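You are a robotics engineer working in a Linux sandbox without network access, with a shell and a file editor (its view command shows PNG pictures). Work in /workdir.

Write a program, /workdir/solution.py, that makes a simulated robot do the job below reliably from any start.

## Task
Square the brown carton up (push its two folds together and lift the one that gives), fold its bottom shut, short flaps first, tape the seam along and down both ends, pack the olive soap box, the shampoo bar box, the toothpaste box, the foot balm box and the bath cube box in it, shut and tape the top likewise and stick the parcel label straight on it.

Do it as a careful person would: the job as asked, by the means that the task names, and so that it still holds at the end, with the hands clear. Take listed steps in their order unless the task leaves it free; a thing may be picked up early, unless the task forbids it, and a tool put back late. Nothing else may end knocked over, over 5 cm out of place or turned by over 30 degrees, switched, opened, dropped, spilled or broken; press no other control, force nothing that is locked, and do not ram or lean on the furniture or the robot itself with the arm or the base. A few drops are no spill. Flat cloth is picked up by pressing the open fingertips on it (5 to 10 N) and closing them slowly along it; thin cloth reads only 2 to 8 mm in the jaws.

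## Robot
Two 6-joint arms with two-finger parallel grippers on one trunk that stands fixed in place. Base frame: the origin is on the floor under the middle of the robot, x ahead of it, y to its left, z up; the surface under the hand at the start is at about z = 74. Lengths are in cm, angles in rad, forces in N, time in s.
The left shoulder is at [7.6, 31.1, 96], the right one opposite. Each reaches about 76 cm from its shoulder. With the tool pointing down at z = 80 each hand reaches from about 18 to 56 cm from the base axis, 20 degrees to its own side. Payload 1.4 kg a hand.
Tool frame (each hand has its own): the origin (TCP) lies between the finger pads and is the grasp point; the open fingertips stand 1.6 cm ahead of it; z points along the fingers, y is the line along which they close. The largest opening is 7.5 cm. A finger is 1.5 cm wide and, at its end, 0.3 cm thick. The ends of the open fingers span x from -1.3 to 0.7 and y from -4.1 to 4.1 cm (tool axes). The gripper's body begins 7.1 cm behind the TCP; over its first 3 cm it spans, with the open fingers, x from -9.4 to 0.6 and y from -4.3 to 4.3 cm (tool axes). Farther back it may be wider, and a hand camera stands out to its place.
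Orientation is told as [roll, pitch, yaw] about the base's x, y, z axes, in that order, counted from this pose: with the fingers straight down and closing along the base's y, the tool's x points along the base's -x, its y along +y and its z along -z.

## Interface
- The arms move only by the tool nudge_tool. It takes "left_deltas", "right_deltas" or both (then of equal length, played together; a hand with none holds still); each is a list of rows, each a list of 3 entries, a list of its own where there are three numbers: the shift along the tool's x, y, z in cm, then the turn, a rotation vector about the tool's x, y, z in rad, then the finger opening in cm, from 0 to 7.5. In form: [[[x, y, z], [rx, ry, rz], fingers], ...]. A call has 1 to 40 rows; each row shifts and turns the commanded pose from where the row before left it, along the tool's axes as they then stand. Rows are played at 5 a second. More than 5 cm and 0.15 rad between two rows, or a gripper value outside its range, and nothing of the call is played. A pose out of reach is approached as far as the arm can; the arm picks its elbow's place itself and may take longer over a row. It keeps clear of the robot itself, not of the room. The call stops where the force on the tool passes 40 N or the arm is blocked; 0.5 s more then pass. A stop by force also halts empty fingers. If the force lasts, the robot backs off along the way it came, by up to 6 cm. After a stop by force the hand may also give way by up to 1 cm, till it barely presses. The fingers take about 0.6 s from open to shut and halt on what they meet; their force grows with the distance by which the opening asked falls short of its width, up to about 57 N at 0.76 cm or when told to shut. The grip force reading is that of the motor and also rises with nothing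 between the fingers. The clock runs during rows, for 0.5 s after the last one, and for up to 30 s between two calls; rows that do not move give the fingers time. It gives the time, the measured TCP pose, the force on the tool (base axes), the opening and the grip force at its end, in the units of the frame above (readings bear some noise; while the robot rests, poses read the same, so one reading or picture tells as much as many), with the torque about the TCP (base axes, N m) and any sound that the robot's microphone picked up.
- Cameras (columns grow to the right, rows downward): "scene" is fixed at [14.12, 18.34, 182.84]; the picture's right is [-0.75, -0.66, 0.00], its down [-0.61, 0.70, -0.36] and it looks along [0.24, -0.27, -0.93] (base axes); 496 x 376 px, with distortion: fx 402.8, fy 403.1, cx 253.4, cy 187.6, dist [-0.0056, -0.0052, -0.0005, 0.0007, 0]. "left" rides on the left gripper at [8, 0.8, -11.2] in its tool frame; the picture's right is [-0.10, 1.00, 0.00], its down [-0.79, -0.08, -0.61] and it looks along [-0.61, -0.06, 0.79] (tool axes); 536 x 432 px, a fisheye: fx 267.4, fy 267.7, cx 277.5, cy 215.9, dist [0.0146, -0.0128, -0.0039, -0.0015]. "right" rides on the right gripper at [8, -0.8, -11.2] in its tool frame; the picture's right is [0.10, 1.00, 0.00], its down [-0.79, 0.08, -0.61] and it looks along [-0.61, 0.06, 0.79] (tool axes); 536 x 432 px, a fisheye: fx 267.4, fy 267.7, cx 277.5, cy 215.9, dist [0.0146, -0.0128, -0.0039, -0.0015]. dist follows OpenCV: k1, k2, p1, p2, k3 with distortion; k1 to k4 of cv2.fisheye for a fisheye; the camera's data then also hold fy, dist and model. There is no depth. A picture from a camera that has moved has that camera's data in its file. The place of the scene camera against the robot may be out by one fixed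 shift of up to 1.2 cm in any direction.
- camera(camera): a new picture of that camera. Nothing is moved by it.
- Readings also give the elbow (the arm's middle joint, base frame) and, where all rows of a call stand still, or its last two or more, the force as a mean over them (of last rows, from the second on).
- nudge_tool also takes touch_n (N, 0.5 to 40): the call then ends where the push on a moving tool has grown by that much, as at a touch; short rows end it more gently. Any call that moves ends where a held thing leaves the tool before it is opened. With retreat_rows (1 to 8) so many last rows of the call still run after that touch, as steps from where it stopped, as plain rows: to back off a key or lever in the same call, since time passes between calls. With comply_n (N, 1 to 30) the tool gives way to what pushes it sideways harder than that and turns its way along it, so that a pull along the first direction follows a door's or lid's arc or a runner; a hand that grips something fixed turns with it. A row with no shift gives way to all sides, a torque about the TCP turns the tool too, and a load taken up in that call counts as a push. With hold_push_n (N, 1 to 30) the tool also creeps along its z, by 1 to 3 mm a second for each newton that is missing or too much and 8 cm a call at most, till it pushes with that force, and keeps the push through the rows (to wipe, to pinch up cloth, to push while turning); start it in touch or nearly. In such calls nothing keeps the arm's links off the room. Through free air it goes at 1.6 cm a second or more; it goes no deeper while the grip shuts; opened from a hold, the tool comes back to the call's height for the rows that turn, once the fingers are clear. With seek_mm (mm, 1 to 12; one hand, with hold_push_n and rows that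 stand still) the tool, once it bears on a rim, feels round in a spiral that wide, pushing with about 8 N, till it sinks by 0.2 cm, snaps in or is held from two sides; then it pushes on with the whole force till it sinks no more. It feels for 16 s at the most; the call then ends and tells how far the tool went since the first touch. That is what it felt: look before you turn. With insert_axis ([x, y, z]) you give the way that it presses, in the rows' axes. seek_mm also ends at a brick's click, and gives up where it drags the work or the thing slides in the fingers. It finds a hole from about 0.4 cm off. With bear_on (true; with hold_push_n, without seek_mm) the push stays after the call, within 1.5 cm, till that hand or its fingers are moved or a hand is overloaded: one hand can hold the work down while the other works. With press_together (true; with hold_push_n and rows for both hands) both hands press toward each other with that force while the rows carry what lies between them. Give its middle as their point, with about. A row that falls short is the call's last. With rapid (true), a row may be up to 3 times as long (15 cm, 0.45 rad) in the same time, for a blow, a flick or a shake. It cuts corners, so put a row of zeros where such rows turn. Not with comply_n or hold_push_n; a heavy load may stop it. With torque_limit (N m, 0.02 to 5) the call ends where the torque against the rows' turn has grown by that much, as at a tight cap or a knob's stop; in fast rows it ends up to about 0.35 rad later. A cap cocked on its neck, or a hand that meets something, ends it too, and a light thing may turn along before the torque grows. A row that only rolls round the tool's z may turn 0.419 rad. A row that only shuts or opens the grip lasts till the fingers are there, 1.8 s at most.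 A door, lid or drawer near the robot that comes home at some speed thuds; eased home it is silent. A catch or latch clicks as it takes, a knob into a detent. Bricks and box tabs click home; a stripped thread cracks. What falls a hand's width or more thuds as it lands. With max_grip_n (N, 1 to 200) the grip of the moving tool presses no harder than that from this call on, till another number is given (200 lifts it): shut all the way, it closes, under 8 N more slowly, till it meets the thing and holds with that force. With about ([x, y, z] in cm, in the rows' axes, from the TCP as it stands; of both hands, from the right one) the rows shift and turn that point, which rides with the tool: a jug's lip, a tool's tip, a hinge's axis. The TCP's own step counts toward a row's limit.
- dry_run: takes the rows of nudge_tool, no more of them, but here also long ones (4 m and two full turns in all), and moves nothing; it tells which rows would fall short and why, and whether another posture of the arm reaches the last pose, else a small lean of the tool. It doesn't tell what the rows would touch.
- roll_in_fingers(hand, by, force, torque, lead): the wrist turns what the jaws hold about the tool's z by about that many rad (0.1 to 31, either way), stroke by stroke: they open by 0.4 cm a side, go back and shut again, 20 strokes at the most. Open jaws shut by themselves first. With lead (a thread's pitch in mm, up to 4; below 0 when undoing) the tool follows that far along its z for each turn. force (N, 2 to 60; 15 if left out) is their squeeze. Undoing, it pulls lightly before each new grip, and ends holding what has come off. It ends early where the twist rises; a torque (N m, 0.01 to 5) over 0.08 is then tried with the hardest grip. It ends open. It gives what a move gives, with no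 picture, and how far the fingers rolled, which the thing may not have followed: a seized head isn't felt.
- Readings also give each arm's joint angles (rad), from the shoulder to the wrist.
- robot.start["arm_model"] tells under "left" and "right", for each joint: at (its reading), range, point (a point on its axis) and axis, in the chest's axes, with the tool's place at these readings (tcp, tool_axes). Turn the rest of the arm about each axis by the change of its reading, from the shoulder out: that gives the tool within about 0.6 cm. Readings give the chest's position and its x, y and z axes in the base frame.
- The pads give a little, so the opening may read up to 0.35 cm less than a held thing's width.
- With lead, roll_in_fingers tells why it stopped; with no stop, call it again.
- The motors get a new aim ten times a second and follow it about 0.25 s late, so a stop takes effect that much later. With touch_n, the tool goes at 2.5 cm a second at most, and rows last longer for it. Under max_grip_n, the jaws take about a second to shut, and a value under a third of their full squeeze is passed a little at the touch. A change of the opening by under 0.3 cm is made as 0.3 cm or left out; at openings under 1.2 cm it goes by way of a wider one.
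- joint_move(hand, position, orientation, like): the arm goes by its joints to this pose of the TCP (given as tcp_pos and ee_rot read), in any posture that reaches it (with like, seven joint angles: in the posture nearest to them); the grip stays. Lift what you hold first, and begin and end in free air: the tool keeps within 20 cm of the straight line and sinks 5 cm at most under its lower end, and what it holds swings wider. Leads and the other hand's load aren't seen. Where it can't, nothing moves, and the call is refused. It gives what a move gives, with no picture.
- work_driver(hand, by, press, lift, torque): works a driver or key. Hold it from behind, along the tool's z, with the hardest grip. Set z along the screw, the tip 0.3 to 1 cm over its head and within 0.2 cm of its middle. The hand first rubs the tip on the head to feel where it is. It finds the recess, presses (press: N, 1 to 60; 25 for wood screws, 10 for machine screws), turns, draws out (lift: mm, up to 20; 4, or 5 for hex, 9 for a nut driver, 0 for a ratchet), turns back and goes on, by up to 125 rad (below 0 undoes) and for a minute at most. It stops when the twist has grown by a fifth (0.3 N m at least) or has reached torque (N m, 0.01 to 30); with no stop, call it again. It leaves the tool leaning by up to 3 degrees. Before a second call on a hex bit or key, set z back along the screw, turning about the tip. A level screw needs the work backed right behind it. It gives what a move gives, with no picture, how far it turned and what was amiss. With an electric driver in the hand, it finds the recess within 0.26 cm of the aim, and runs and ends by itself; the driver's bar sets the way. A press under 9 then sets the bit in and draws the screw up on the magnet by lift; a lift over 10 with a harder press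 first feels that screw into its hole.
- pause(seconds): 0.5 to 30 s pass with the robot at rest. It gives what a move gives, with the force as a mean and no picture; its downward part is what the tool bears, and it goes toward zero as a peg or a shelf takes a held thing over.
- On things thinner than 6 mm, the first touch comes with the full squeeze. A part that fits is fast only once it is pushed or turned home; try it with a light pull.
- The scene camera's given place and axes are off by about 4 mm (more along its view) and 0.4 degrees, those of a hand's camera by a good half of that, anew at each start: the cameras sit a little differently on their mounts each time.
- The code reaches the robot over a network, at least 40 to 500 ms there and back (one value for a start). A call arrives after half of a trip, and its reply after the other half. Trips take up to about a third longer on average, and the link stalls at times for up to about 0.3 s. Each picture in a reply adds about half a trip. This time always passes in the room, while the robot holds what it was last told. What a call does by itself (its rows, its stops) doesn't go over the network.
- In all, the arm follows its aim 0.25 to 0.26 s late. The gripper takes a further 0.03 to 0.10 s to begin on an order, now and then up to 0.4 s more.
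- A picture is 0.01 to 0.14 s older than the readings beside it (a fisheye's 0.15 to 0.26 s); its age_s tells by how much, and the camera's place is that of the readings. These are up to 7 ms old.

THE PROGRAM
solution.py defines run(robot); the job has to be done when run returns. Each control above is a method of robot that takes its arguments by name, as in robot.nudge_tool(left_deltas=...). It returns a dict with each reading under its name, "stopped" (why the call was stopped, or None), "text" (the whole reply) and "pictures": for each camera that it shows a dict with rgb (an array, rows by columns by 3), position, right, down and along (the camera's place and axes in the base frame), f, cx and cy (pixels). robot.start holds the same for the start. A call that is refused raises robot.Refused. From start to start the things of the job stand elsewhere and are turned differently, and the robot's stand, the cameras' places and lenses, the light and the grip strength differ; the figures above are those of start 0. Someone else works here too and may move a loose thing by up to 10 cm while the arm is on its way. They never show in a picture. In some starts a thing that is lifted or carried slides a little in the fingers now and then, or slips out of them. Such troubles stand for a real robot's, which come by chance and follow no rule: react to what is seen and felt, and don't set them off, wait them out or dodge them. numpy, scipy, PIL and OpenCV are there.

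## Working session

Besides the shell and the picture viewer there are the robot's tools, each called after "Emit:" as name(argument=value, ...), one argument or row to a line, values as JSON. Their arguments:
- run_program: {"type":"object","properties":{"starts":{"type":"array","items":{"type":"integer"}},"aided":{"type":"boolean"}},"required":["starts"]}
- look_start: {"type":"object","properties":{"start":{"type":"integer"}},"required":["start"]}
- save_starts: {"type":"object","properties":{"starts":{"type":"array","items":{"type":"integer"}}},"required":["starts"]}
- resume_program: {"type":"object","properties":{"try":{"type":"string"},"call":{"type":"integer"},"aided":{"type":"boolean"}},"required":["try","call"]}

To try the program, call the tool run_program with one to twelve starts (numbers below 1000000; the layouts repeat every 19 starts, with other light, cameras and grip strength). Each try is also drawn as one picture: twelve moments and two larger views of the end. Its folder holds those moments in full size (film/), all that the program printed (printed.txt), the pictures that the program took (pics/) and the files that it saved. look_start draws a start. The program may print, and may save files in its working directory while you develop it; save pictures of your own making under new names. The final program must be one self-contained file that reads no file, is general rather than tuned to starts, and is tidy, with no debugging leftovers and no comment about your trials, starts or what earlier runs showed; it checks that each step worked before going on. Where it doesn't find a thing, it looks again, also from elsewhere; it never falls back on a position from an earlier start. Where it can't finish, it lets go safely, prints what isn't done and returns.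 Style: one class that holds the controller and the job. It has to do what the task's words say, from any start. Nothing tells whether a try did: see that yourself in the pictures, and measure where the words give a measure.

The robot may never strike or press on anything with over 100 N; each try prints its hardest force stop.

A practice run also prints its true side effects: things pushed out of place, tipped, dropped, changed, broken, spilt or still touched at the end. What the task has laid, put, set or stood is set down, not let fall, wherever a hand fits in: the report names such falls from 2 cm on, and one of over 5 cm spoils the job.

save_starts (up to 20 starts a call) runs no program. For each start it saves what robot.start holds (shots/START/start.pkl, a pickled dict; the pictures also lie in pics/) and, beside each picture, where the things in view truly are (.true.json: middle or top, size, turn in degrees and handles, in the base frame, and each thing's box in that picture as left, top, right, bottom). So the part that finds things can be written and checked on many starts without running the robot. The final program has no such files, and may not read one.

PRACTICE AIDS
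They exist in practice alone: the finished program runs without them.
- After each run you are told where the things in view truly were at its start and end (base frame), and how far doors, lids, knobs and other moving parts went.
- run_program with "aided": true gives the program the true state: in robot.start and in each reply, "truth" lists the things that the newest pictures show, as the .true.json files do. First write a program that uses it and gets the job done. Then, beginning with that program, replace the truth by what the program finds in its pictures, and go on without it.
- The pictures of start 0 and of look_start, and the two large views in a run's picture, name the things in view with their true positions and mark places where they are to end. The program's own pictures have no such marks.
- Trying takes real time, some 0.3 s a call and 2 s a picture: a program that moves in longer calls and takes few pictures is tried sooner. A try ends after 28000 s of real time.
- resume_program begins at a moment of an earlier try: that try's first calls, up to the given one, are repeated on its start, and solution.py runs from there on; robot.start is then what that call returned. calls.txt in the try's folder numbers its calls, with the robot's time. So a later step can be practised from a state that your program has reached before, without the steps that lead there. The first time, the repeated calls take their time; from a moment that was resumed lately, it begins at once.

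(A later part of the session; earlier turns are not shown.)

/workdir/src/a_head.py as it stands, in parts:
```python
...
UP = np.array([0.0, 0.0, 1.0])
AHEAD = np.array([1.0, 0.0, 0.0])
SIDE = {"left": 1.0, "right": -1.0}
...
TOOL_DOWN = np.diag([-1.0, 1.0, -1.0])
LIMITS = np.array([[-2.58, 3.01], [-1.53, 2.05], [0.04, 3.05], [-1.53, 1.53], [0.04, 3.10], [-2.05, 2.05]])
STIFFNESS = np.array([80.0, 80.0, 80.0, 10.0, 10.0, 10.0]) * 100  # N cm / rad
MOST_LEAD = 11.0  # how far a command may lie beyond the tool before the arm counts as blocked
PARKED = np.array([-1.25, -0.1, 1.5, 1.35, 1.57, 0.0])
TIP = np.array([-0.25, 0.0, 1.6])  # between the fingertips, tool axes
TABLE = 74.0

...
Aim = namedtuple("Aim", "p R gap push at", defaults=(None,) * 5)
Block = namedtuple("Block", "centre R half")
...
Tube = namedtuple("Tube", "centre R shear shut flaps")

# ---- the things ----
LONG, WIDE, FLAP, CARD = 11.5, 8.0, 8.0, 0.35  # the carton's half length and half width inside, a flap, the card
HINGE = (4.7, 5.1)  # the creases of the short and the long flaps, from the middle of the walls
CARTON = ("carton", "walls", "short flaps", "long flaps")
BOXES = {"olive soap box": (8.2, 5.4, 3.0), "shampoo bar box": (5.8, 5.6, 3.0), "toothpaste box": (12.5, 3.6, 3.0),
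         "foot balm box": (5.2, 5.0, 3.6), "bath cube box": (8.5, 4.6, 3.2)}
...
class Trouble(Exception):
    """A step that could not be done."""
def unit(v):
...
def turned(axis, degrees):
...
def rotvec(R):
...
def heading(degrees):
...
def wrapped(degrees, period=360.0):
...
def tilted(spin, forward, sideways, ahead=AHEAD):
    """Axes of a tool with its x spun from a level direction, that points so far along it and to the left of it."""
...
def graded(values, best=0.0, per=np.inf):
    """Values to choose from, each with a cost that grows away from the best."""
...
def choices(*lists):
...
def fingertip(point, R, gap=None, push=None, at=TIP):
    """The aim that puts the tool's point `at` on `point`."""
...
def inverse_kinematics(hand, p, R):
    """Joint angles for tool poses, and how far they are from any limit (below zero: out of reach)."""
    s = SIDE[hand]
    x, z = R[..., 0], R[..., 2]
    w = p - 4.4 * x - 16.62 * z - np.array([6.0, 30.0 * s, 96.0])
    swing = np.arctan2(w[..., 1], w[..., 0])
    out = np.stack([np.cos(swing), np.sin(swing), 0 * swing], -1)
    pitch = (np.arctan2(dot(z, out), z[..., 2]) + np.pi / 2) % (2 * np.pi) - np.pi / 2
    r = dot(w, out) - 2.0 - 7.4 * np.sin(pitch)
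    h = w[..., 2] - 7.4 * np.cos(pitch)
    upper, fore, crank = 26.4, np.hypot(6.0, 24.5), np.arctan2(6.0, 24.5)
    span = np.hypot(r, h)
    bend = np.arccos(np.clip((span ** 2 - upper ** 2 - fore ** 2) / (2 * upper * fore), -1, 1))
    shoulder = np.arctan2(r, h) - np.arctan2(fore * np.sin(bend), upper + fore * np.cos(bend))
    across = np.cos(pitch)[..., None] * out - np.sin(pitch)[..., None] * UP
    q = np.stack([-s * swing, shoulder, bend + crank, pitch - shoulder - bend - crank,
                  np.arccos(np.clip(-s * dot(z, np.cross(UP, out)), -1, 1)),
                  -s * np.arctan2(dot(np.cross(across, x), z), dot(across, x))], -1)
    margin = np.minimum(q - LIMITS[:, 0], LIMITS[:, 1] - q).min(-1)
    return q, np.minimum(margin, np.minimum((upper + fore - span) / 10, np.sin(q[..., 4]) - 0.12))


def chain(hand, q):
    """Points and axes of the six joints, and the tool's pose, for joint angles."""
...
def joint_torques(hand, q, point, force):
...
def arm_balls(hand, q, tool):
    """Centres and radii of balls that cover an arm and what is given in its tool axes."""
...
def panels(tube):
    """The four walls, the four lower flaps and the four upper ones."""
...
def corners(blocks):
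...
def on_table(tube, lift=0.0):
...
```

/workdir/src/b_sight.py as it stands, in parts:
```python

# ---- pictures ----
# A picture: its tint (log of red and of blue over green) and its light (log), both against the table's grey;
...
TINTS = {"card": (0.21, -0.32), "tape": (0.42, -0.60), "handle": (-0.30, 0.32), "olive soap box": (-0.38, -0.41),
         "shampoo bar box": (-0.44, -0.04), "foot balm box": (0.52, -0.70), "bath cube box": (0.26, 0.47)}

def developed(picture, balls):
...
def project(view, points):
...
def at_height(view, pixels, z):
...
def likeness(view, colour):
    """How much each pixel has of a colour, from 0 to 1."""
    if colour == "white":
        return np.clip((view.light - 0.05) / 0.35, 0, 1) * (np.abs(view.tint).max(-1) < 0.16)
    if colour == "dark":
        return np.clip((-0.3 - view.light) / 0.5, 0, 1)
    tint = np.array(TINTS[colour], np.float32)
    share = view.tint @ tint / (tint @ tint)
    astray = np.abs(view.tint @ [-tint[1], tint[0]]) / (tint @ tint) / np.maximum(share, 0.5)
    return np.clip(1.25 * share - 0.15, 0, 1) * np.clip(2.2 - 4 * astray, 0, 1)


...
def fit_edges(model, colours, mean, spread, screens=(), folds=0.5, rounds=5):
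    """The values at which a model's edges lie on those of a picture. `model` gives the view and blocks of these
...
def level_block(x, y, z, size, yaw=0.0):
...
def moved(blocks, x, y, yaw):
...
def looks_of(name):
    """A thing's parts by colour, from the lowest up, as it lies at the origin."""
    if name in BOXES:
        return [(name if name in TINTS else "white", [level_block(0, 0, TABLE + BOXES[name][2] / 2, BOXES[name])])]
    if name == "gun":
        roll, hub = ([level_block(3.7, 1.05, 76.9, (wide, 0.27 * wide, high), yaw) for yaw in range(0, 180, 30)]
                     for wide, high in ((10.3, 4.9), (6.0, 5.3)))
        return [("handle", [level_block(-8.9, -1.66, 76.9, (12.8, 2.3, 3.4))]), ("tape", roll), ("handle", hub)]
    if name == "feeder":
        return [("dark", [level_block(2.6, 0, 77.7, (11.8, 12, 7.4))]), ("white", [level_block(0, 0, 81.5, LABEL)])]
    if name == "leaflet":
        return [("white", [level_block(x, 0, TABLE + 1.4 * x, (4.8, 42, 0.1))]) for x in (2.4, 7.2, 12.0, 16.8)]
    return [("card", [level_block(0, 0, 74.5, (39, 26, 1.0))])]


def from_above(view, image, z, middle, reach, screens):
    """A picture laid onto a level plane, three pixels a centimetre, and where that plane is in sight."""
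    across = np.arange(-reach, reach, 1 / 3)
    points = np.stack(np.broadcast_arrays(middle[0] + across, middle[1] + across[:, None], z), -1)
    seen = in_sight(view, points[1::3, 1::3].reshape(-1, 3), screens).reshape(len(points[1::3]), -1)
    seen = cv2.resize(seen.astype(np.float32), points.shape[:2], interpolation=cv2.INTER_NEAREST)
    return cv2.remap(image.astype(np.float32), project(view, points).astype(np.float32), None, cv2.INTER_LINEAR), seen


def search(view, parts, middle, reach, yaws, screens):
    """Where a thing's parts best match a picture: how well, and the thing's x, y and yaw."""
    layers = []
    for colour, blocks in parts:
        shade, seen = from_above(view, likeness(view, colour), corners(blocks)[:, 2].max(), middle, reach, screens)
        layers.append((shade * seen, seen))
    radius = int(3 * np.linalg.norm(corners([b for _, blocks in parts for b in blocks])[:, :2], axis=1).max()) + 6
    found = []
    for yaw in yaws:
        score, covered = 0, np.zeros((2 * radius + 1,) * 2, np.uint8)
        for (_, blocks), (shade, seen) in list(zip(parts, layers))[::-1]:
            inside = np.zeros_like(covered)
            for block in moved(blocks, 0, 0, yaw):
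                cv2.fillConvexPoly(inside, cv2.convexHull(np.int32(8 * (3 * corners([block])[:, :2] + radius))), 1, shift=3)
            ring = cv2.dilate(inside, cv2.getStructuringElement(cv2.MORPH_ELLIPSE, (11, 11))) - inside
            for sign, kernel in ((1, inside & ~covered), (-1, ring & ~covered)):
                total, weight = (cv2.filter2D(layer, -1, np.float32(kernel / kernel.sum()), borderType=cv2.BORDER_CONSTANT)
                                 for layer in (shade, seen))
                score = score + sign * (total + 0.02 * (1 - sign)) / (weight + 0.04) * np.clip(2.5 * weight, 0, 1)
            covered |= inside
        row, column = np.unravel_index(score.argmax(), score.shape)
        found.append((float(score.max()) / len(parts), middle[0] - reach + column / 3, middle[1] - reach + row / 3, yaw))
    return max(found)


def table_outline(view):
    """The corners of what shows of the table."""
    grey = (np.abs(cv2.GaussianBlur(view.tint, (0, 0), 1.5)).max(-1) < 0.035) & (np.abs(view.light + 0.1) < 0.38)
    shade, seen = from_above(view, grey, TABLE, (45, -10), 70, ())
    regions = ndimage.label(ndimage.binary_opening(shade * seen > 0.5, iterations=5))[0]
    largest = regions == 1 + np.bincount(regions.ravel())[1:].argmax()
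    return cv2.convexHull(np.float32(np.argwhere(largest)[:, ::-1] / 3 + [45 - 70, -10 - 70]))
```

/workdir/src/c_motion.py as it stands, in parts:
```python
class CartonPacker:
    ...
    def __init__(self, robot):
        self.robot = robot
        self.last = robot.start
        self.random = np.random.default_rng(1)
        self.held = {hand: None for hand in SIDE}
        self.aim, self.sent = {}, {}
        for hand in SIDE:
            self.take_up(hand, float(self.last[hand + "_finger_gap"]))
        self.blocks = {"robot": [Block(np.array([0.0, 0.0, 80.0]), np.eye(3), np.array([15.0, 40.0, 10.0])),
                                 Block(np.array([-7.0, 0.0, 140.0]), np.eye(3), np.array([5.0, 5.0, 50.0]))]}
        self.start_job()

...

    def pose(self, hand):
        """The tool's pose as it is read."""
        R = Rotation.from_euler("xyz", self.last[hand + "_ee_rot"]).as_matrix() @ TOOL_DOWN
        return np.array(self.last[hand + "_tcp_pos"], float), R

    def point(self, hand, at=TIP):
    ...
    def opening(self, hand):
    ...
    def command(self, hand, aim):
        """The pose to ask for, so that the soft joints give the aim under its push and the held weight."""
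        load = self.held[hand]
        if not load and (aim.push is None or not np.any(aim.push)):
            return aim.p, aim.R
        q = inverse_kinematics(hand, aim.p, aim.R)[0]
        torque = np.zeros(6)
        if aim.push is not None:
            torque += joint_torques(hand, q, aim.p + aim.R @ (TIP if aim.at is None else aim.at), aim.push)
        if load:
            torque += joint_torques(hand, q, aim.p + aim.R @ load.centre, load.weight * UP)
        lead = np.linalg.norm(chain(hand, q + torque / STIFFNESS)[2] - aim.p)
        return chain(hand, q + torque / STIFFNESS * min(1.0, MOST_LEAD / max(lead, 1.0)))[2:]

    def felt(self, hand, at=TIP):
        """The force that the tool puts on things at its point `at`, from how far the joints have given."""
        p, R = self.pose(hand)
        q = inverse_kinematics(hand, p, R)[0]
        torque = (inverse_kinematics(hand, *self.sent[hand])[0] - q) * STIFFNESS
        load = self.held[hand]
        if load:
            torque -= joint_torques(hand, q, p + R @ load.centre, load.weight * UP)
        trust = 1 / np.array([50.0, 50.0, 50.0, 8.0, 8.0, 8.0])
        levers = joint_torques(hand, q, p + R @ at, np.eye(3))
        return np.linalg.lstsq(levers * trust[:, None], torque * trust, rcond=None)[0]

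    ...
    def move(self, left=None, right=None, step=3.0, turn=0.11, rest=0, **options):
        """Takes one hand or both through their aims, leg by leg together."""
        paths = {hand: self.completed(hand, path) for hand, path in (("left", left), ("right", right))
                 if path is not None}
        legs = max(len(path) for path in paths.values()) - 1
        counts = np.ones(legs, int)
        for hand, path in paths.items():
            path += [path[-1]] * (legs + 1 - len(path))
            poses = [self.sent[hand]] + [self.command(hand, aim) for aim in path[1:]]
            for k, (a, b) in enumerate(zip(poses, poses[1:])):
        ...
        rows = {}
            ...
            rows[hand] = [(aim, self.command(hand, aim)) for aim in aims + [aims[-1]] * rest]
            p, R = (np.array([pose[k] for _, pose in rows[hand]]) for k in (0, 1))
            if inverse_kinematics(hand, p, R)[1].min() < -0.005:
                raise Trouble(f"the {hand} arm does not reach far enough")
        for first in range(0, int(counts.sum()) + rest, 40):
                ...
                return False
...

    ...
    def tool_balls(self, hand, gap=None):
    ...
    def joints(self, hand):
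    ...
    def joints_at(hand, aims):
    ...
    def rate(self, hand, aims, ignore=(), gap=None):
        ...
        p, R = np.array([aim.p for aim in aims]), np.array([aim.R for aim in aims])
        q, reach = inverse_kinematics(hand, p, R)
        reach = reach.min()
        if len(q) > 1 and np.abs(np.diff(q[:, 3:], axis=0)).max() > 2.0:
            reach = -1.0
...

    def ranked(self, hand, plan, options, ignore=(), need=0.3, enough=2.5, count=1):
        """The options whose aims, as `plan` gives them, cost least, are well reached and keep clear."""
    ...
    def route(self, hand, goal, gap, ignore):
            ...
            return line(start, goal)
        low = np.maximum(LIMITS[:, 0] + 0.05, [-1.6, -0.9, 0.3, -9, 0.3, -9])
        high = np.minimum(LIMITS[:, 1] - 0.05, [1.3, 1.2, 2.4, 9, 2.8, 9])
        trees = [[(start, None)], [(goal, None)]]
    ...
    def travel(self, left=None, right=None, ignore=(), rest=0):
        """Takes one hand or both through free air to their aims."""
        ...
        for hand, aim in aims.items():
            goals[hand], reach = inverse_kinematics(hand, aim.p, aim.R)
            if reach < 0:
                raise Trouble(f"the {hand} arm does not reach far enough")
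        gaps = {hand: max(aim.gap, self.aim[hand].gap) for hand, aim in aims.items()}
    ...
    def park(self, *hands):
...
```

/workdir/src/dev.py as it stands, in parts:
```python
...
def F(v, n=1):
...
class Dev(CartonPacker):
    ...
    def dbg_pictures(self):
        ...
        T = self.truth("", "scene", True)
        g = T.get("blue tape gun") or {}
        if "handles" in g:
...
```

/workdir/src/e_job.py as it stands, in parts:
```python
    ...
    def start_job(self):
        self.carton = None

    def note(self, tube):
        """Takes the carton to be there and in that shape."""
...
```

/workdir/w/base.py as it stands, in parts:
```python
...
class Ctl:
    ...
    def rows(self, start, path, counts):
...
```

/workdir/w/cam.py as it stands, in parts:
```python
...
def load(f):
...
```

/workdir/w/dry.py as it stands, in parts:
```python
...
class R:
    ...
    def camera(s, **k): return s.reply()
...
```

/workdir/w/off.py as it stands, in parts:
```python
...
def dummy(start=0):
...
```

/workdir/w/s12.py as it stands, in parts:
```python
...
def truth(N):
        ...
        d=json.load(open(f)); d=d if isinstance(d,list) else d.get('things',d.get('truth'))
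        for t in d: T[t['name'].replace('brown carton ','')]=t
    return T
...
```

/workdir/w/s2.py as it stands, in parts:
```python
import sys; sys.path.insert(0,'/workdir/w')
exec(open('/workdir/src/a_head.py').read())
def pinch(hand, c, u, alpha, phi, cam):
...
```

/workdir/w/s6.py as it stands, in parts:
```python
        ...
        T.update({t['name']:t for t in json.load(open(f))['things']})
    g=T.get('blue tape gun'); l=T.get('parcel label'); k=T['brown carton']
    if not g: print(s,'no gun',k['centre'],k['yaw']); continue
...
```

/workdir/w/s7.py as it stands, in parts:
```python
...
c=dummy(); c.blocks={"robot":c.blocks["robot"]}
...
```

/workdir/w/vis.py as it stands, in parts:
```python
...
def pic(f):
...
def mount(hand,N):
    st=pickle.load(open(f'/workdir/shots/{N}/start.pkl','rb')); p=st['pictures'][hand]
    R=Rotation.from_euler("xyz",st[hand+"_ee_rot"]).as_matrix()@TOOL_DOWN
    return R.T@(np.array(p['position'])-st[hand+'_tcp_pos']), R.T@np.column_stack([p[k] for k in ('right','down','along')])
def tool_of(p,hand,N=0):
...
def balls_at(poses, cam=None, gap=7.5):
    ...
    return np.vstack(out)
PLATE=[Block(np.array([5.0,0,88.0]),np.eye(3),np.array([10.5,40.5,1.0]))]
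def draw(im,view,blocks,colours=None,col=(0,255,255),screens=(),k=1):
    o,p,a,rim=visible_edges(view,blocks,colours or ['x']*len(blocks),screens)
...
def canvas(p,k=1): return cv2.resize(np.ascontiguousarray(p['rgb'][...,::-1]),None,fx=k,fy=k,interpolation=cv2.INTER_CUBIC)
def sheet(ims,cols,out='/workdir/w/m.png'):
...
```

View /workdir/w/m.png

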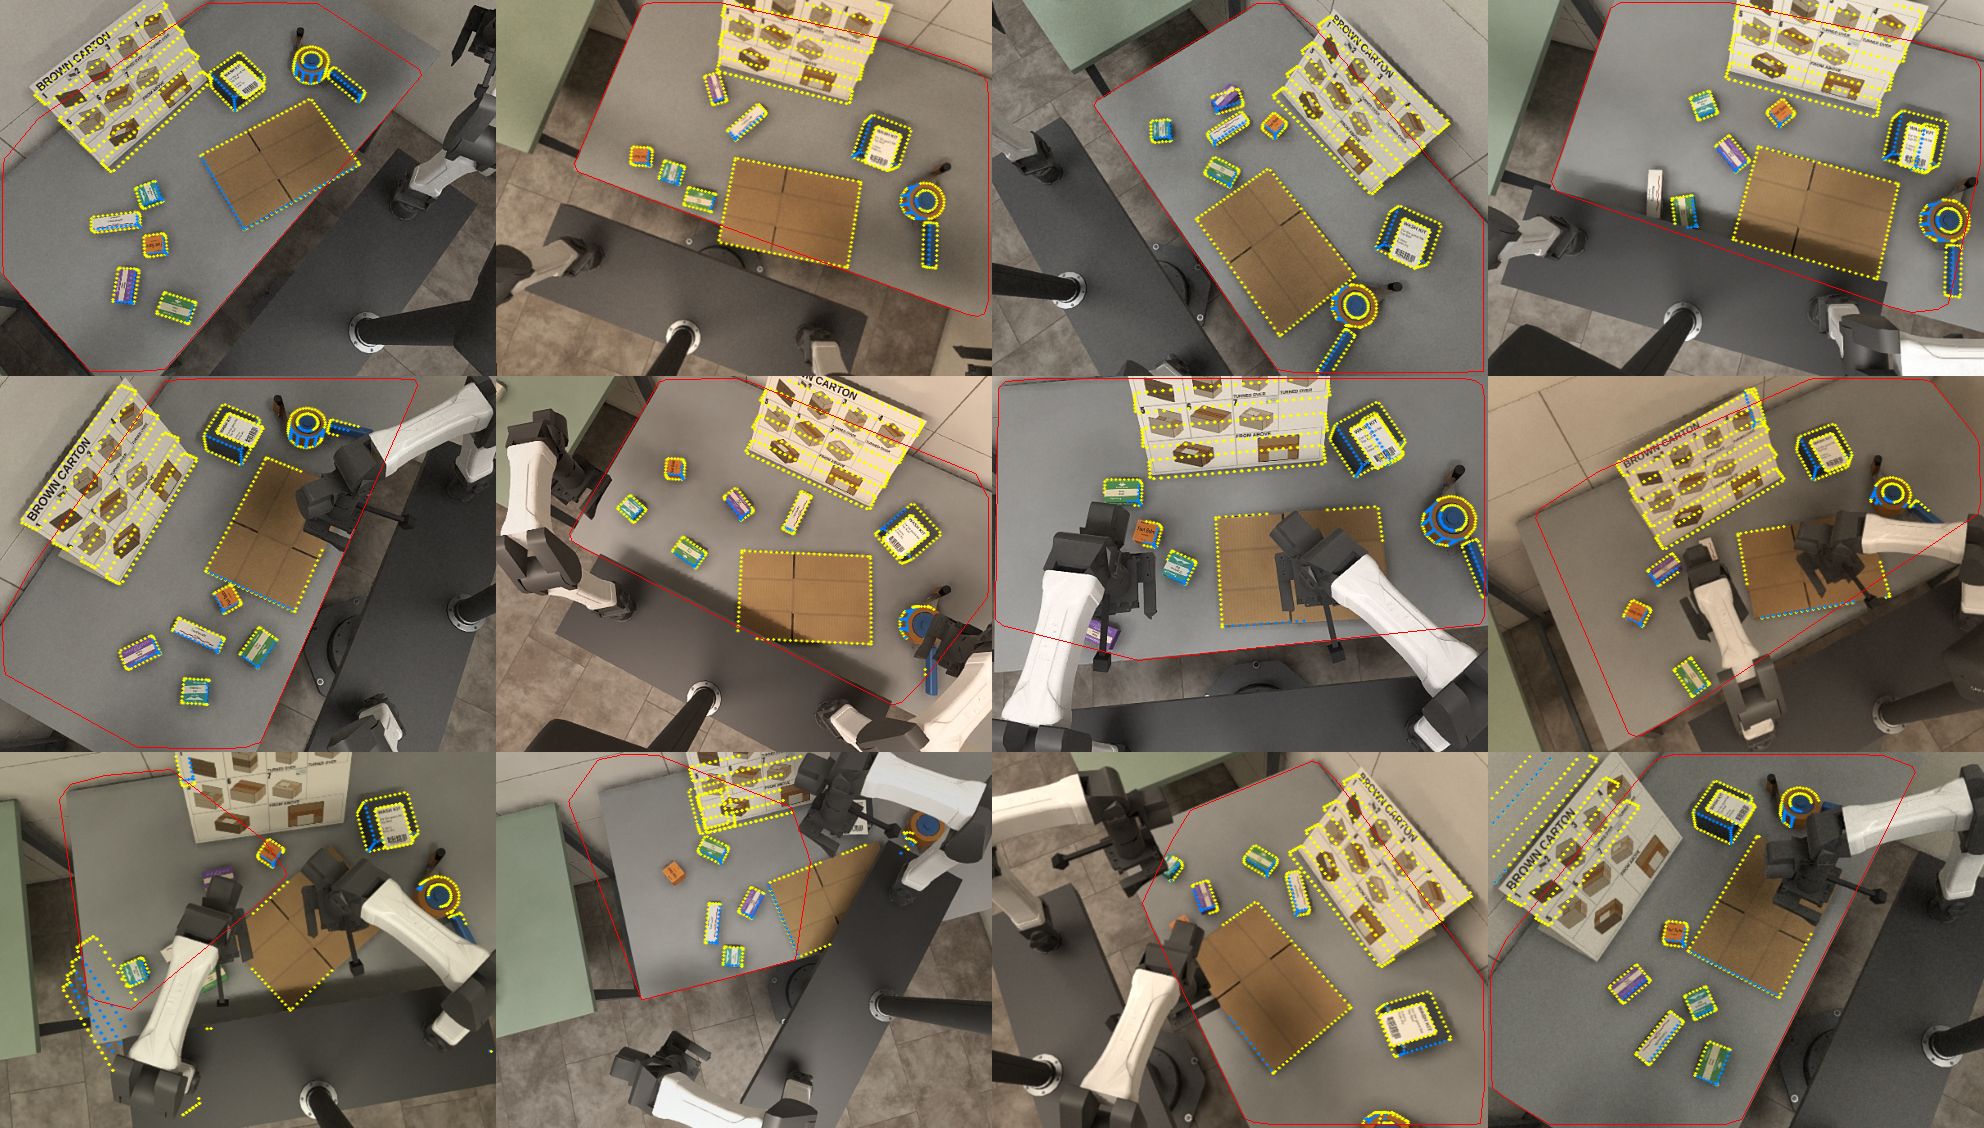

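```bash
cd /workdir && python3 - <<'EOF'
s=open('src/b_sight.py').read()
s=s.replace('''    if colour == "dark":
''','''    if colour == "pale":
        steps = np.uint8(np.clip(60 * view.light + 180, 0, 255))
        around = (cv2.medianBlur(steps, 161 if view.lens[3] else 45) - 180.0) / 60
        return np.clip((view.light - around - 0.06) / 0.28, 0, 1) * (np.abs(view.tint).max(-1) < 0.16)
    if colour == "print":
        busy = cv2.GaussianBlur(np.abs(view.light - cv2.GaussianBlur(view.light, (0, 0), 2)), (0, 0), 4)
        return np.clip(busy / 0.03 - 0.3, 0, 1) * np.clip(1 + 5 * cv2.GaussianBlur(view.light, (0, 0), 5), 0, 1)
    if colour == "dark":
''')
s=s.replace('''[(name if name in TINTS else "white", [''','''[(name if name in TINTS else "pale", [''')
s=s.replace('''return [("white", [level_block(x, 0, TABLE + 1.4 * x, (4.8, 42, 0.1))])''','''return [("print", [level_block(x, 0, TABLE + 1.4 * x, (4.8, 42, 0.1))])''')
s=s.replace('''        shade, seen = from_above(view, likeness(view, colour), corners(blocks)[:, 2].max(), middle, reach, screens)
''','''        z = blocks[0].centre[2] + blocks[0].half[2] * (0.3 if colour in BOXES else 1.0)
        shade, seen = from_above(view, likeness(view, colour), z, middle, reach, screens)
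''')
s=s.replace('''def table_outline(view):
    """The corners of what shows of the table."""
    grey = (np.abs(cv2.GaussianBlur(view.tint, (0, 0), 1.5)).max(-1) < 0.035) & (np.abs(view.light + 0.1) < 0.38)
''','''def table_outline(view, known):
    """The corners of what shows of the table, or is known to lie on it."""
    grey = (np.abs(cv2.GaussianBlur(view.tint, (0, 0), 1.5)).max(-1) < 0.035) & (np.abs(view.light + 0.13) < 0.35)
''')
s=s.replace("return cv2.convexHull(np.float32(np.argwhere(largest)[:, ::-1] / 3 + [45 - 70, -10 - 70]))","return cv2.convexHull(np.float32([*np.argwhere(largest)[:, ::-1] / 3 + [45 - 70, -10 - 70], *known]))")
s+='''

def shadow_of(view, blocks):
    """The pixels of the scene camera that these blocks cover."""
    mask = np.zeros(view.light.shape, np.uint8)
    for outline_ in project(view, corners(blocks)).reshape(-1, 8, 2):
        cv2.fillConvexPoly(mask, cv2.convexHull(np.int32(8 * outline_)), 1, shift=3)
    return mask


def card_evidence(view, others):
    """For each pixel of the scene camera: 1 where it shows the carton, -1 where it does not, 0 where there is no telling."""
    hidden = cv2.dilate(shadow_of(view, others), np.ones((5, 5), np.uint8))
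    for pixel, ball in zip(project(view, view.balls[:, :3]), view.balls):
        size = view.lens[0][0] * ball[3] / max((ball[:3] - view.position) @ view.R[:, 2], 10)
        cv2.circle(hidden, tuple(np.int32(pixel).tolist()), int(size), 1, -1)
    coloured = np.clip(np.linalg.norm(view.tint, axis=-1) / 0.1 - 2.2, 0, 1)
    return np.float32(2 * np.maximum(likeness(view, "card"), 0.75 * coloured) - 1) * (1 - hidden)


def match_carton(view, evidence, tube, reach):
    """Shifts a carton by up to `reach` to where it covers most of the evidence. Gives that sum, and the carton."""
    mask = shadow_of(view, panels(tube))
    x, y, wide, high = cv2.boundingRect(mask)
    if not wide:
        return -np.inf, tube
    slack = int(reach * view.lens[0][0] / np.linalg.norm(tube.centre - view.position))
    window = np.pad(evidence, slack)[y:y + high + 2 * slack, x:x + wide + 2 * slack]
    _, best, _, shift = cv2.minMaxLoc(cv2.matchTemplate(window, np.float32(mask[y:y + high, x:x + wide]), cv2.TM_CCORR))
    return best, tube._replace(centre=at_height(view, project(view, tube.centre) + shift - slack, tube.centre[2]))
'''
open('src/b_sight.py','w').write(s)

s=open('src/a_head.py').read()
s=s.replace('''    margin = np.minimum(q - LIMITS[:, 0], LIMITS[:, 1] - q).min(-1)
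    return q, np.minimum(margin, np.minimum((upper + fore - span) / 10, np.sin(q[..., 4]) - 0.12))
''','''    return q, np.minimum(leeway(q), (upper + fore - span) / 10)


def leeway(q):
    """How far joint angles are from the limits, the stretched elbow and the stretched wrist."""
    stretch = 0.64 * np.maximum(q[..., 2] - 0.24, 0) ** 2
    return np.minimum.reduce([np.minimum(q - LIMITS[:, 0], LIMITS[:, 1] - q).min(-1), stretch, np.sin(q[..., 4]) - 0.12])
''')
open('src/a_head.py','w').write(s)

s=open('src/c_motion.py').read()
s=s.replace('''        self.aim, self.sent = {}, {}
''','''        self.offsets = {hand: np.zeros(6) for hand in SIDE}  # true less read joint angles
        self.scene_error = np.zeros(3)  # the shift and turn that put the scene camera's things where they are
        self.aim, self.sent = {}, {}
''')
s=s.replace('''    def pose(self, hand):
        """The tool's pose as it is read."""
        R = Rotation.from_euler("xyz", self.last[hand + "_ee_rot"]).as_matrix() @ TOOL_DOWN
        return np.array(self.last[hand + "_tcp_pos"], float), R
''','''    def read_joints(self, hand):
        R = Rotation.from_euler("xyz", self.last[hand + "_ee_rot"]).as_matrix() @ TOOL_DOWN
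        return inverse_kinematics(hand, np.array(self.last[hand + "_tcp_pos"], float), R)[0]

    def pose(self, hand):
        """The tool's pose, as far as it is known."""
        return chain(hand, self.read_joints(hand) + self.offsets[hand])[2:]
''')
s=s.replace('''        load = self.held[hand]
        if not load and (aim.push is None or not np.any(aim.push)):
            return aim.p, aim.R
        q = inverse_kinematics(hand, aim.p, aim.R)[0]
        torque = np.zeros(6)
        if aim.push is not None:
            torque += joint_torques(hand, q, aim.p + aim.R @ (TIP if aim.at is None else aim.at), aim.push)
        if load:
            torque += joint_torques(hand, q, aim.p + aim.R @ load.centre, load.weight * UP)
        lead = np.linalg.norm(chain(hand, q + torque / STIFFNESS)[2] - aim.p)
        return chain(hand, q + torque / STIFFNESS * min(1.0, MOST_LEAD / max(lead, 1.0)))[2:]
''','''        load, q, torque = self.held[hand], inverse_kinematics(hand, aim.p, aim.R)[0], np.zeros(6)
        if aim.push is not None and np.any(aim.push):
            torque += joint_torques(hand, q, aim.p + aim.R @ (TIP if aim.at is None else aim.at), aim.push)
        if load:
            torque += joint_torques(hand, q, aim.p + aim.R @ load.centre, load.weight * UP)
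        if torque.any():
            torque *= min(1.0, MOST_LEAD / max(np.linalg.norm(chain(hand, q + torque / STIFFNESS)[2] - aim.p), 1.0))
        return chain(hand, q + torque / STIFFNESS - self.offsets[hand])[2:]
''')
s=s.replace("torque = (inverse_kinematics(hand, *self.sent[hand])[0] - q) * STIFFNESS","torque = (inverse_kinematics(hand, *self.sent[hand])[0] - self.read_joints(hand)) * STIFFNESS")
s=s.replace('''        q, reach = inverse_kinematics(hand, p, R)
        reach = reach.min()
''','''        q = inverse_kinematics(hand, p, R)[0]
        reach = min(leeway(q - self.offsets[hand]).min(), 4 * (q[:, 2].min() - 0.25))
''')
s=s.replace('''            goals[hand], reach = inverse_kinematics(hand, aim.p, aim.R)
            if reach < 0:
''','''            goals[hand] = inverse_kinematics(hand, aim.p, aim.R)[0]
            if leeway(goals[hand] - self.offsets[hand]) < 0 or goals[hand][2] < 0.25:
''')
s=s.replace("np.maximum(LIMITS[:, 0] + 0.05,","np.maximum(LIMITS[:, 0] + self.offsets[hand] + 0.05,").replace("np.minimum(LIMITS[:, 1] - 0.05,","np.minimum(LIMITS[:, 1] + self.offsets[hand] - 0.05,")
s=s.replace('''            p, R = (np.array([pose[k] for _, pose in rows[hand]]) for k in (0, 1))
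            if inverse_kinematics(hand, p, R)[1].min() < -0.005:
''','''            p, R = (np.array([pose[k] for _, pose in rows[hand]]) for k in (0, 1))
            if inverse_kinematics(hand, p, R)[1].min() < -0.005 or self.joints_at(hand, aims)[:, 2].min() < 0.25:
''')
open('src/c_motion.py','w').write(s)
EOF
cat > src/d_see.py <<'EOF'

    # ---------------------------------------------------------------- seeing

    def look(self, camera):
        """A new picture, with the camera where it is known to be."""
        picture = self.robot.camera(camera=camera)["pictures"][camera]
        balls = []
        for hand in SIDE:
            tool = self.tool_balls(hand, self.opening(hand))
            centres, radii = arm_balls(hand, self.read_joints(hand) + self.offsets[hand],
                                       tool[tool[:, 0] < 1] if hand == camera else tool)
            balls.append(np.column_stack([centres, radii + (0.25 if hand == camera else 1.5)]))
        view = developed(picture, np.vstack(balls))
        if camera == "scene":
            turn, shift = self.scene_shift(self.scene_error)
        else:
            (read_p, read_R), (p, R) = chain(camera, self.read_joints(camera))[2:], self.pose(camera)
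            turn, shift = R @ read_R.T, p - R @ read_R.T @ read_p
        return view._replace(position=turn @ view.position + shift, R=turn @ view.R)

    @staticmethod
    def scene_shift(error):
        turn, middle = turned(UP, error[2]), 45 * AHEAD
        return turn, middle - turn @ middle + [*error[:2], 0]

    def screens(self, *but):
        """What may hide a thing or be taken for it."""
        names = ("feeder", "leaflet", "gun", "toothpaste box", "walls", "short flaps", "long flaps")
        return [PLATE] + [block for name in names if name not in but for block in self.blocks.get(name, ())]

    def set_pose(self, name, pose):
        self.poses[name] = np.array(pose, float)
        if name == "flat":
            u = heading(pose[2])
            self.note(on_table(Tube(np.array([*pose[:2], 0.0]), np.column_stack([u, UP, np.cross(u, UP)]), 2.0, False,
                                    (0, 0, 0, 0))))
        else:
            self.blocks[name] = moved(bulk_of(name), *pose)

    def find(self, name, view, near=None, reach=16):
        """Looks for a thing on the table in a picture, all over or near a place. Tells whether it is there."""
        parts, screens = looks_of(name), self.screens(name, *(CARTON if name == "flat" else ()))
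        middle, reach = ((45, -10), 66) if near is None else (near, reach + {"flat": 24, "gun": 15}.get(name, 7))
        yaws = {"gun": range(0, 360, 10), "feeder": range(-90, 91, 10), "leaflet": range(-70, 71, 5),
                "flat": range(-175, 0, 5)}.get(name, range(0, 180, 10))
        score, *pose = search(view, parts, middle, reach, yaws, screens)
        support = 1.0
        if name != "leaflet":
            colours, blocks = zip(*((colour, block) for colour, blocks in parts for block in blocks))
            for spread in ((0.5, 0.5, 5), (0.25, 0.25, 3)):
                pose, _, support, _ = fit_edges(lambda v: (view, moved(blocks, *v)), colours, pose, spread, screens, rounds=3)
        self.dbg_found(name, view, score, support, pose)  #dbg
        if score < (0.12 if name == "leaflet" else 0.28) or support < 0.6:
            return False
        self.set_pose(name, pose)
        return True

    def look_round(self, name):
        """Finds a thing with the scene camera, or else with the hands' cameras."""
        self.park()
        if self.find(name, self.look("scene")):
            return
        spots = [(38, -55), (55, -48), (20, -55), (60, -30), (42, -10), (24, 5), (62, 0), (28, 28), (55, 25), (42, 45)]
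        likely = self.poses.get(name, (40, 35) if name in BOXES else (40, -50))[:2]
        for spot in sorted(spots, key=lambda spot: np.hypot(*np.subtract(spot, likely))):
            hand = "left" if spot[1] > 0 else "right"
            if self.look_at(hand, np.array([*spot, TABLE]), 34) and self.find(name, self.look(hand), spot, 22):
                return
        raise Trouble(f"the {name} is not to be seen")

    def look_at(self, hand, target, far, spins=range(0, 360, 30)):
        """Brings a hand's camera over a point. Tells whether there is a way to."""
        def plan(_, *posture):
            R = tilted(*posture, unit((target - SHOULDERS[hand]) * [1, 1, 0]))
            line = R @ np.array([-0.42, 0.0, 0.91])
            return [fingertip(target - far * line, R, 7.5, None, CAMERA)] if line[2] < -0.6 else None

        options = choices(graded(spins), graded(range(-30, 61, 15), 10, 100), graded((-25, 0, 25), 0, 100))
        found = self.ranked(hand, plan, [o for o in options if plan(hand, *o[1])], need=2.0, enough=4.0)
        if found:
            self.travel(**{hand: found[0][2][0]}, rest=2)
        return bool(found)

    def survey(self):
        """Finds all things, and how the arms and the scene camera are out."""
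        self.park()
        view = self.look("scene")
        names = ("leaflet", "feeder", "gun", "flat", *BOXES)
        missing = [name for name in names if not self.find(name, view)]
        if "flat" in missing:
            self.look_round("flat")
        self.calibrate([name for name in names if name not in missing and name != "leaflet"])
        view = self.look("scene")
        for name in names[1:]:
            if not self.find(name, view, self.poses[name][:2] if name in self.poses else None):
                self.look_round(name)
        self.table = table_outline(view, [pose[:2] for pose in self.poses.values()])

    def calibrate(self, names):
        """Looks at the things from several postures with each hand, and works out the offsets of its joints."""
        parts = [(colour, block) for name in names if name != "flat" for colour, blocks in looks_of(name)
                 for block in moved(blocks, *self.poses[name])] + [("card", block) for block in panels(self.carton)]
        colours, blocks = zip(*parts)
        sightings, errors = [], np.zeros(15)

        def misses(values):
            turn, shift = self.scene_shift(values[12:])
            out = [values / np.array([0.045] * 12 + [0.8, 0.8, 0.4])]
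            for hand, offsets in zip(SIDE, values[:12].reshape(2, 6)):
                out.append((chain(hand, WORKING + offsets)[2] - chain(hand, WORKING)[2]) / 0.5)
            for hand, q, seen_p, seen_R, weight in sightings:
                p, R = chain(hand, q + values[:12].reshape(2, 6)[list(SIDE).index(hand)])[2:]
                miss = weight @ [*p - turn @ seen_p - shift, *np.degrees(rotvec(R @ (turn @ seen_R).T))]
                out.append(miss / (1 + miss @ miss / 16) ** 0.4)
            return np.concatenate(out)

        for hand in SIDE:
            middle = np.array([*self.carton.centre[:2], TABLE]) + 7 * SIDE[hand] * np.array([0, 1, 0])
            for spins, aside, far in (((180,), (0, 0), 28), ((90, 105, 120), (5, 6), 25), ((75, 90, 105), (-4, -4), 31),
                                      ((180, 165, 195), (6, 10), 24), ((270, 255, 240), (3, -3), 27),
                                      ((240, 225, 210), (-5, 8), 31)):
                if not self.look_at(hand, middle + [aside[0], aside[1] * SIDE[hand], 0], far, spins):
                    continue
                view, (p, R), (turn, shift) = self.look(hand), self.pose(hand), self.scene_shift(errors[12:])

                def model(values):
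                    twist = turn.T @ cv2.Rodrigues(np.radians(values[3:]))[0]
                    tcp = (p + values[:3] - shift) @ turn
                    balls = np.column_stack([tcp + (view.balls[:, :3] - p) @ twist.T, view.balls[:, 3]])
                    return view._replace(position=tcp + twist @ (view.position - p), R=twist @ view.R, balls=balls), blocks

                fit = fit_edges(model, colours, np.zeros(6), [1.0] * 3 + [3.5] * 3, [PLATE], folds=0.3, rounds=7)
                print("   calibrate", hand, F(fit.values), F(fit.support, 2), fit.count)  #dbg
                if fit.support > 0.6 and fit.count > 80:
                    spread = fit.covariance + np.diag([0.12] * 3 + [0.25] * 3) ** 2
                    sightings.append((hand, self.read_joints(hand), (p + fit.values[:3] - shift) @ turn,
                                      turn.T @ cv2.Rodrigues(np.radians(fit.values[3:]))[0] @ R,
                                      np.linalg.inv(np.linalg.cholesky(spread))))
                    errors = least_squares(misses, errors).x
                    self.offsets, self.scene_error = dict(zip(SIDE, errors[:12].reshape(2, 6))), errors[12:]
                    for each in SIDE:
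                        self.aim[each] = Aim(*self.pose(each), self.aim[each].gap, np.zeros(3), TIP)
            self.park(hand)
        print("   offsets", F(np.degrees(errors[:12])), "scene", F(errors[12:], 2), "misses", F(np.linalg.norm(misses(errors)[21:].reshape(-1, 6), axis=1)))  #dbg

    def see_carton(self, *others, flaps=12.0):
        """Finds the carton about where and as it is taken to be, or else as one of these other shapes."""
        view, expected = self.look("scene"), self.carton
        screens = self.screens(*CARTON, "toothpaste box")
        evidence = card_evidence(view, screens + [b for name in BOXES for b in self.blocks.get(name, ())])
        _, tube, fit = self.fit_carton(view, evidence, screens, [expected], range(-12, 13, 4), 6, flaps)
        first = self.carton_agrees(view, evidence, tube)
        if first < 0.9 or fit.support < 0.7:
            found = [self.fit_carton(view, evidence, screens, [shape], range(-90, 90, 6), 25, flaps)
                     for shape in (expected, *others)]
            _, tube, fit = max(found, key=lambda f: f[0])
        self.dbg_carton(view, expected, tube, fit, first, self.carton_agrees(view, evidence, tube))  #dbg
        if self.carton_agrees(view, evidence, tube) < 0.8:
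            raise Trouble("the carton is not in a shape that can be made out")
        self.note(tube)
        return tube

    @staticmethod
    def carton_agrees(view, evidence, tube):
        """The share of the carton's picture, as seen or as modelled, in which the two agree."""
        mask = shadow_of(view, panels(tube)) > 0
        regions = ndimage.label(ndimage.binary_opening(evidence > 0.1))[0]
        seen = np.isin(regions, regions[mask]) & (regions > 0)
        mask &= evidence != 0
        return (mask & seen).sum() / max((mask | seen).sum(), 1)

    @staticmethod
    def fit_carton(view, evidence, screens, shapes, turns, reach, flaps):
        """The best fit of the carton's shapes, turned by any of these angles and shifted by up to `reach`."""
        def changed(tube, x=0.0, y=0.0, turn=0.0, shear=0.0, *bends):
            return on_table(tube._replace(centre=tube.centre + [x, y, 0], R=turned(UP, turn) @ tube.R, shear=tube.shear + shear,
                                          flaps=tuple(np.add(tube.flaps, bends or 0))))

        loose = not shapes[0].shut and max(shapes[0].flaps) < 60
        shears = [s for s in range(-24, 25, 8) if 0 < shapes[0].shear + s < 140] if loose else [0]
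        _, tube = max((match_carton(view, evidence, changed(shape, 0, 0, turn, shear), reach)
                       for shape in shapes for turn in turns for shear in shears), key=lambda found: found[0])
        for scale in (1.0, 0.5):
            spread = scale * np.array([0.6, 0.6, 3.0, 5.0 if loose else 2.5 - 2.4 * tube.shut, *[flaps] * 4])
            fit = fit_edges(lambda v: (view, panels(changed(tube, *v))), ["card"] * 12, np.zeros(8), spread, screens, rounds=3)
            tube = changed(tube, *fit.values)
        return float((evidence * shadow_of(view, panels(tube))).sum()), tube, fit
EOF
python3 - <<'EOF'
s=open('/workdir/src/a_head.py').read()
s=s.replace('''TIP = np.array([-0.25, 0.0, 1.6])  # between the fingertips, tool axes
''','''WORKING = np.array([0.5, 0.5, 1.7, 0.8, 1.57, 0.0])
SHOULDERS = {hand: np.array([6.0, 30.0 * side, 96.0]) for hand, side in SIDE.items()}
TIP = np.array([-0.25, 0.0, 1.6])  # between the fingertips, tool axes
CAMERA = np.array([8.0, 0.0, -11.2])
''')
s=s.replace('''
# ---- the things ----''','''PLATE = Block(np.array([5.0, 0.0, 88.0]), np.eye(3), np.array([10.5, 40.5, 1.0]))  # on which the arms stand

# ---- the things ----''')
open('/workdir/src/a_head.py','w').write(s)
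s=open('/workdir/src/b_sight.py').read()
s=s.replace('''def from_above(''','''def bulk_of(name):
    """The room that a thing takes up, as it lies at the origin."""
    if name == "leaflet":
        return [Block(np.array([10.5, 0.0, 86.5]), turned([0, 1, 0], 35.6), np.array([2.0, 22.0, 17.5]))]
    nose = [level_block(11.5, -3.6, 76.9, (7.6, 4.0, 5.8), -20)] if name == "gun" else []
    return [block for _, blocks in looks_of(name) for block in blocks][:7] + nose


def from_above(''')
open('/workdir/src/b_sight.py','w').write(s)
s=open('/workdir/src/e_job.py').read()
s=s.replace("        self.carton = None\n","        self.carton = self.table = None\n        self.poses = {}\n")
open('/workdir/src/e_job.py','w').write(s)
s=open('/workdir/w/vis.py').read()
s=s.replace("PLATE=[Block(np.array([5.0,0,88.0]),np.eye(3),np.array([10.5,40.5,1.0]))]\n","")
open('/workdir/w/vis.py','w').write(s)
EOF
cat > w/v6.py <<'EOF'
from vis import *
from s12 import truth
ims=[]
for N in eval(sys.argv[1]):
    T=truth(N); st=pickle.load(open(f'/workdir/shots/{N}/start.pkl','rb')); c=dummy(N)
    poses={h:(np.array(st[h+'_tcp_pos']),Rotation.from_euler("xyz",st[h+"_ee_rot"]).as_matrix()@TOOL_DOWN) for h in SIDE}
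    f=f'/workdir/runs/072_start{N}/pics/002_scene.png'; p=st['pictures']['scene']
    if os.path.exists(f): p=pic(f); poses={}
    v=developed(p,balls_at(poses)); im=canvas(p); errs={}
    def found(name,view,s,support,pose):
        t=T.get({"gun":"blue tape gun","feeder":"parcel label","flat":"brown carton"}.get(name,name)); e=None
        if t:
            ce=np.array(t['centre'])+(8*heading(t['yaw']) if name=="flat" else 0)
            e=np.r_[pose[:2]-ce[:2],wrapped(pose[2]-t['yaw']-90*(name=="feeder"),90 if name in("shampoo bar box","foot balm box") else 180 if name in BOXES else 360)]
        errs[name]=(s,support,e,pose)
    c.dbg_found=found
    for name in ("leaflet","feeder","gun","flat",*BOXES):
        if c.find(name,v): draw(im,v,c.blocks["walls" if name=="flat" else name],screens=[PLATE])
        else: errs.pop(name)
    med=np.median([e[:2] for _,_,e,_ in errs.values() if e is not None],0)
    print(N,F(med),*[f"{k[:4]} {s:.2f}/{u:.2f} {F(e-[*med,0]) if e is not None else F(val,0)}" for k,(s,u,e,val) in errs.items() if e is None or np.abs((e-[*med,0])*[1,1,.15]).max()>0.5])
    H=table_outline(v,[x[:2] for x in c.poses.values()])[:,0]; cv2.polylines(im,[np.int32(project(v,np.c_[H,np.full(len(H),74)]))],True,(0,0,255))
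    ims.append(cv2.resize(im,None,fx=.76,fy=.76,interpolation=cv2.INTER_AREA))
sheet(ims,5)
EOF
cd w; time python3 v6.py "range(19)"
```

```text
0 (1.3 -0.2) leaf 0.31/1.00 (73 -5 0) gun 0.57/1.00 (-0.2 -0.6 -1.4) toot 0.77/0.98 (0.5 0.0 -1.9)
1 (0.4 -0.7) leaf 0.27/1.00 (62 -3 0) flat 0.79/0.82 (1.0 -0.0 1.8) sham 0.58/0.81 (-0.6 0.6 -0.9) toot 0.58/0.79 (44.0 -45.3 63.1)
2 (-0.1 -0.3) leaf 0.30/1.00 (72 11 0) feed 0.45/0.96 (0.0 -0.9 -0.4) gun 0.51/1.00 (46 -40 8)
3 (1.4 -1.1) leaf 0.25/1.00 (64 5 0)
4 (1.1 1.0) leaf 0.24/1.00 (71 -3 0) feed 0.50/0.90 (-0.0 -0.7 -0.2) gun 0.60/0.97 (50 -54 15)
5 (-0.2 -0.8) leaf 0.26/1.00 (72 0 0)
6 (-0.0 0.1) leaf 0.27/1.00 (71 4 0)
7 (0.1 0.5) leaf 0.29/1.00 (62 8 0) feed 0.35/0.71 (1.5 -1.9 87.2) toot 0.50/0.80 (19.2 -31.3 -58.3)
8 (1.0 -0.2) leaf 0.28/1.00 (61 0 0) feed 0.46/0.91 (0.3 -0.6 0.6)
9 (0.5 -0.0) leaf 0.26/1.00 (58 1 0) gun 0.59/0.97 (47 -49 12)
10 (-0.7 0.1) leaf 0.27/1.00 (77 -3 0) gun 0.53/0.99 (52 -54 10) sham 0.58/0.81 (-0.3 -0.1 -7.9) foot 0.72/0.95 (0.0 0.2 3.4)
11 (0.4 0.6) leaf 0.26/1.00 (63 13 5) flat 0.75/1.00 (40 -6 -108) toot 0.51/0.87 (40.2 -35.7 -4.2)
12 (0.5 0.0) leaf 0.23/1.00 (55 -0 0) feed 0.44/0.89 (0.0 -0.6 0.1) gun 0.52/1.00 (36 -44 11)
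13 (-0.4 1.0) leaf 0.26/1.00 (62 5 -5) gun 0.38/1.00 (53 -50 339)
14 (-0.7 0.5) leaf 0.28/1.00 (60 -4 5) sham 0.50/0.85 (0.1 0.1 -5.2)
15 (-0.1 -0.7) leaf 0.26/1.00 (60 -55 70)
16 (0.2 0.4) leaf 0.29/1.00 (68 6 5) flat 0.84/0.98 (51 -0 -79) sham 0.52/0.87 (-0.1 -0.0 9.8)
17 (0.6 -0.3) leaf 0.28/1.00 (73 1 0) gun 0.39/0.98 (49 -44 289)
18 (-0.3 0.8) leaf 0.25/1.00 (50 -12 0) feed 0.44/0.92 (0.0 -0.6 -0.2) gun 0.60/0.97 (31 -59 9) oliv 0.39/0.77 (-0.2 0.5 0.2) toot 0.71/0.93 (-0.2 0.7 -0.1) foot 0.49/0.68 (-0.2 -0.1 7.3)
real	3m57.379s
user	4m11.750s
sys	0m4.285s
```

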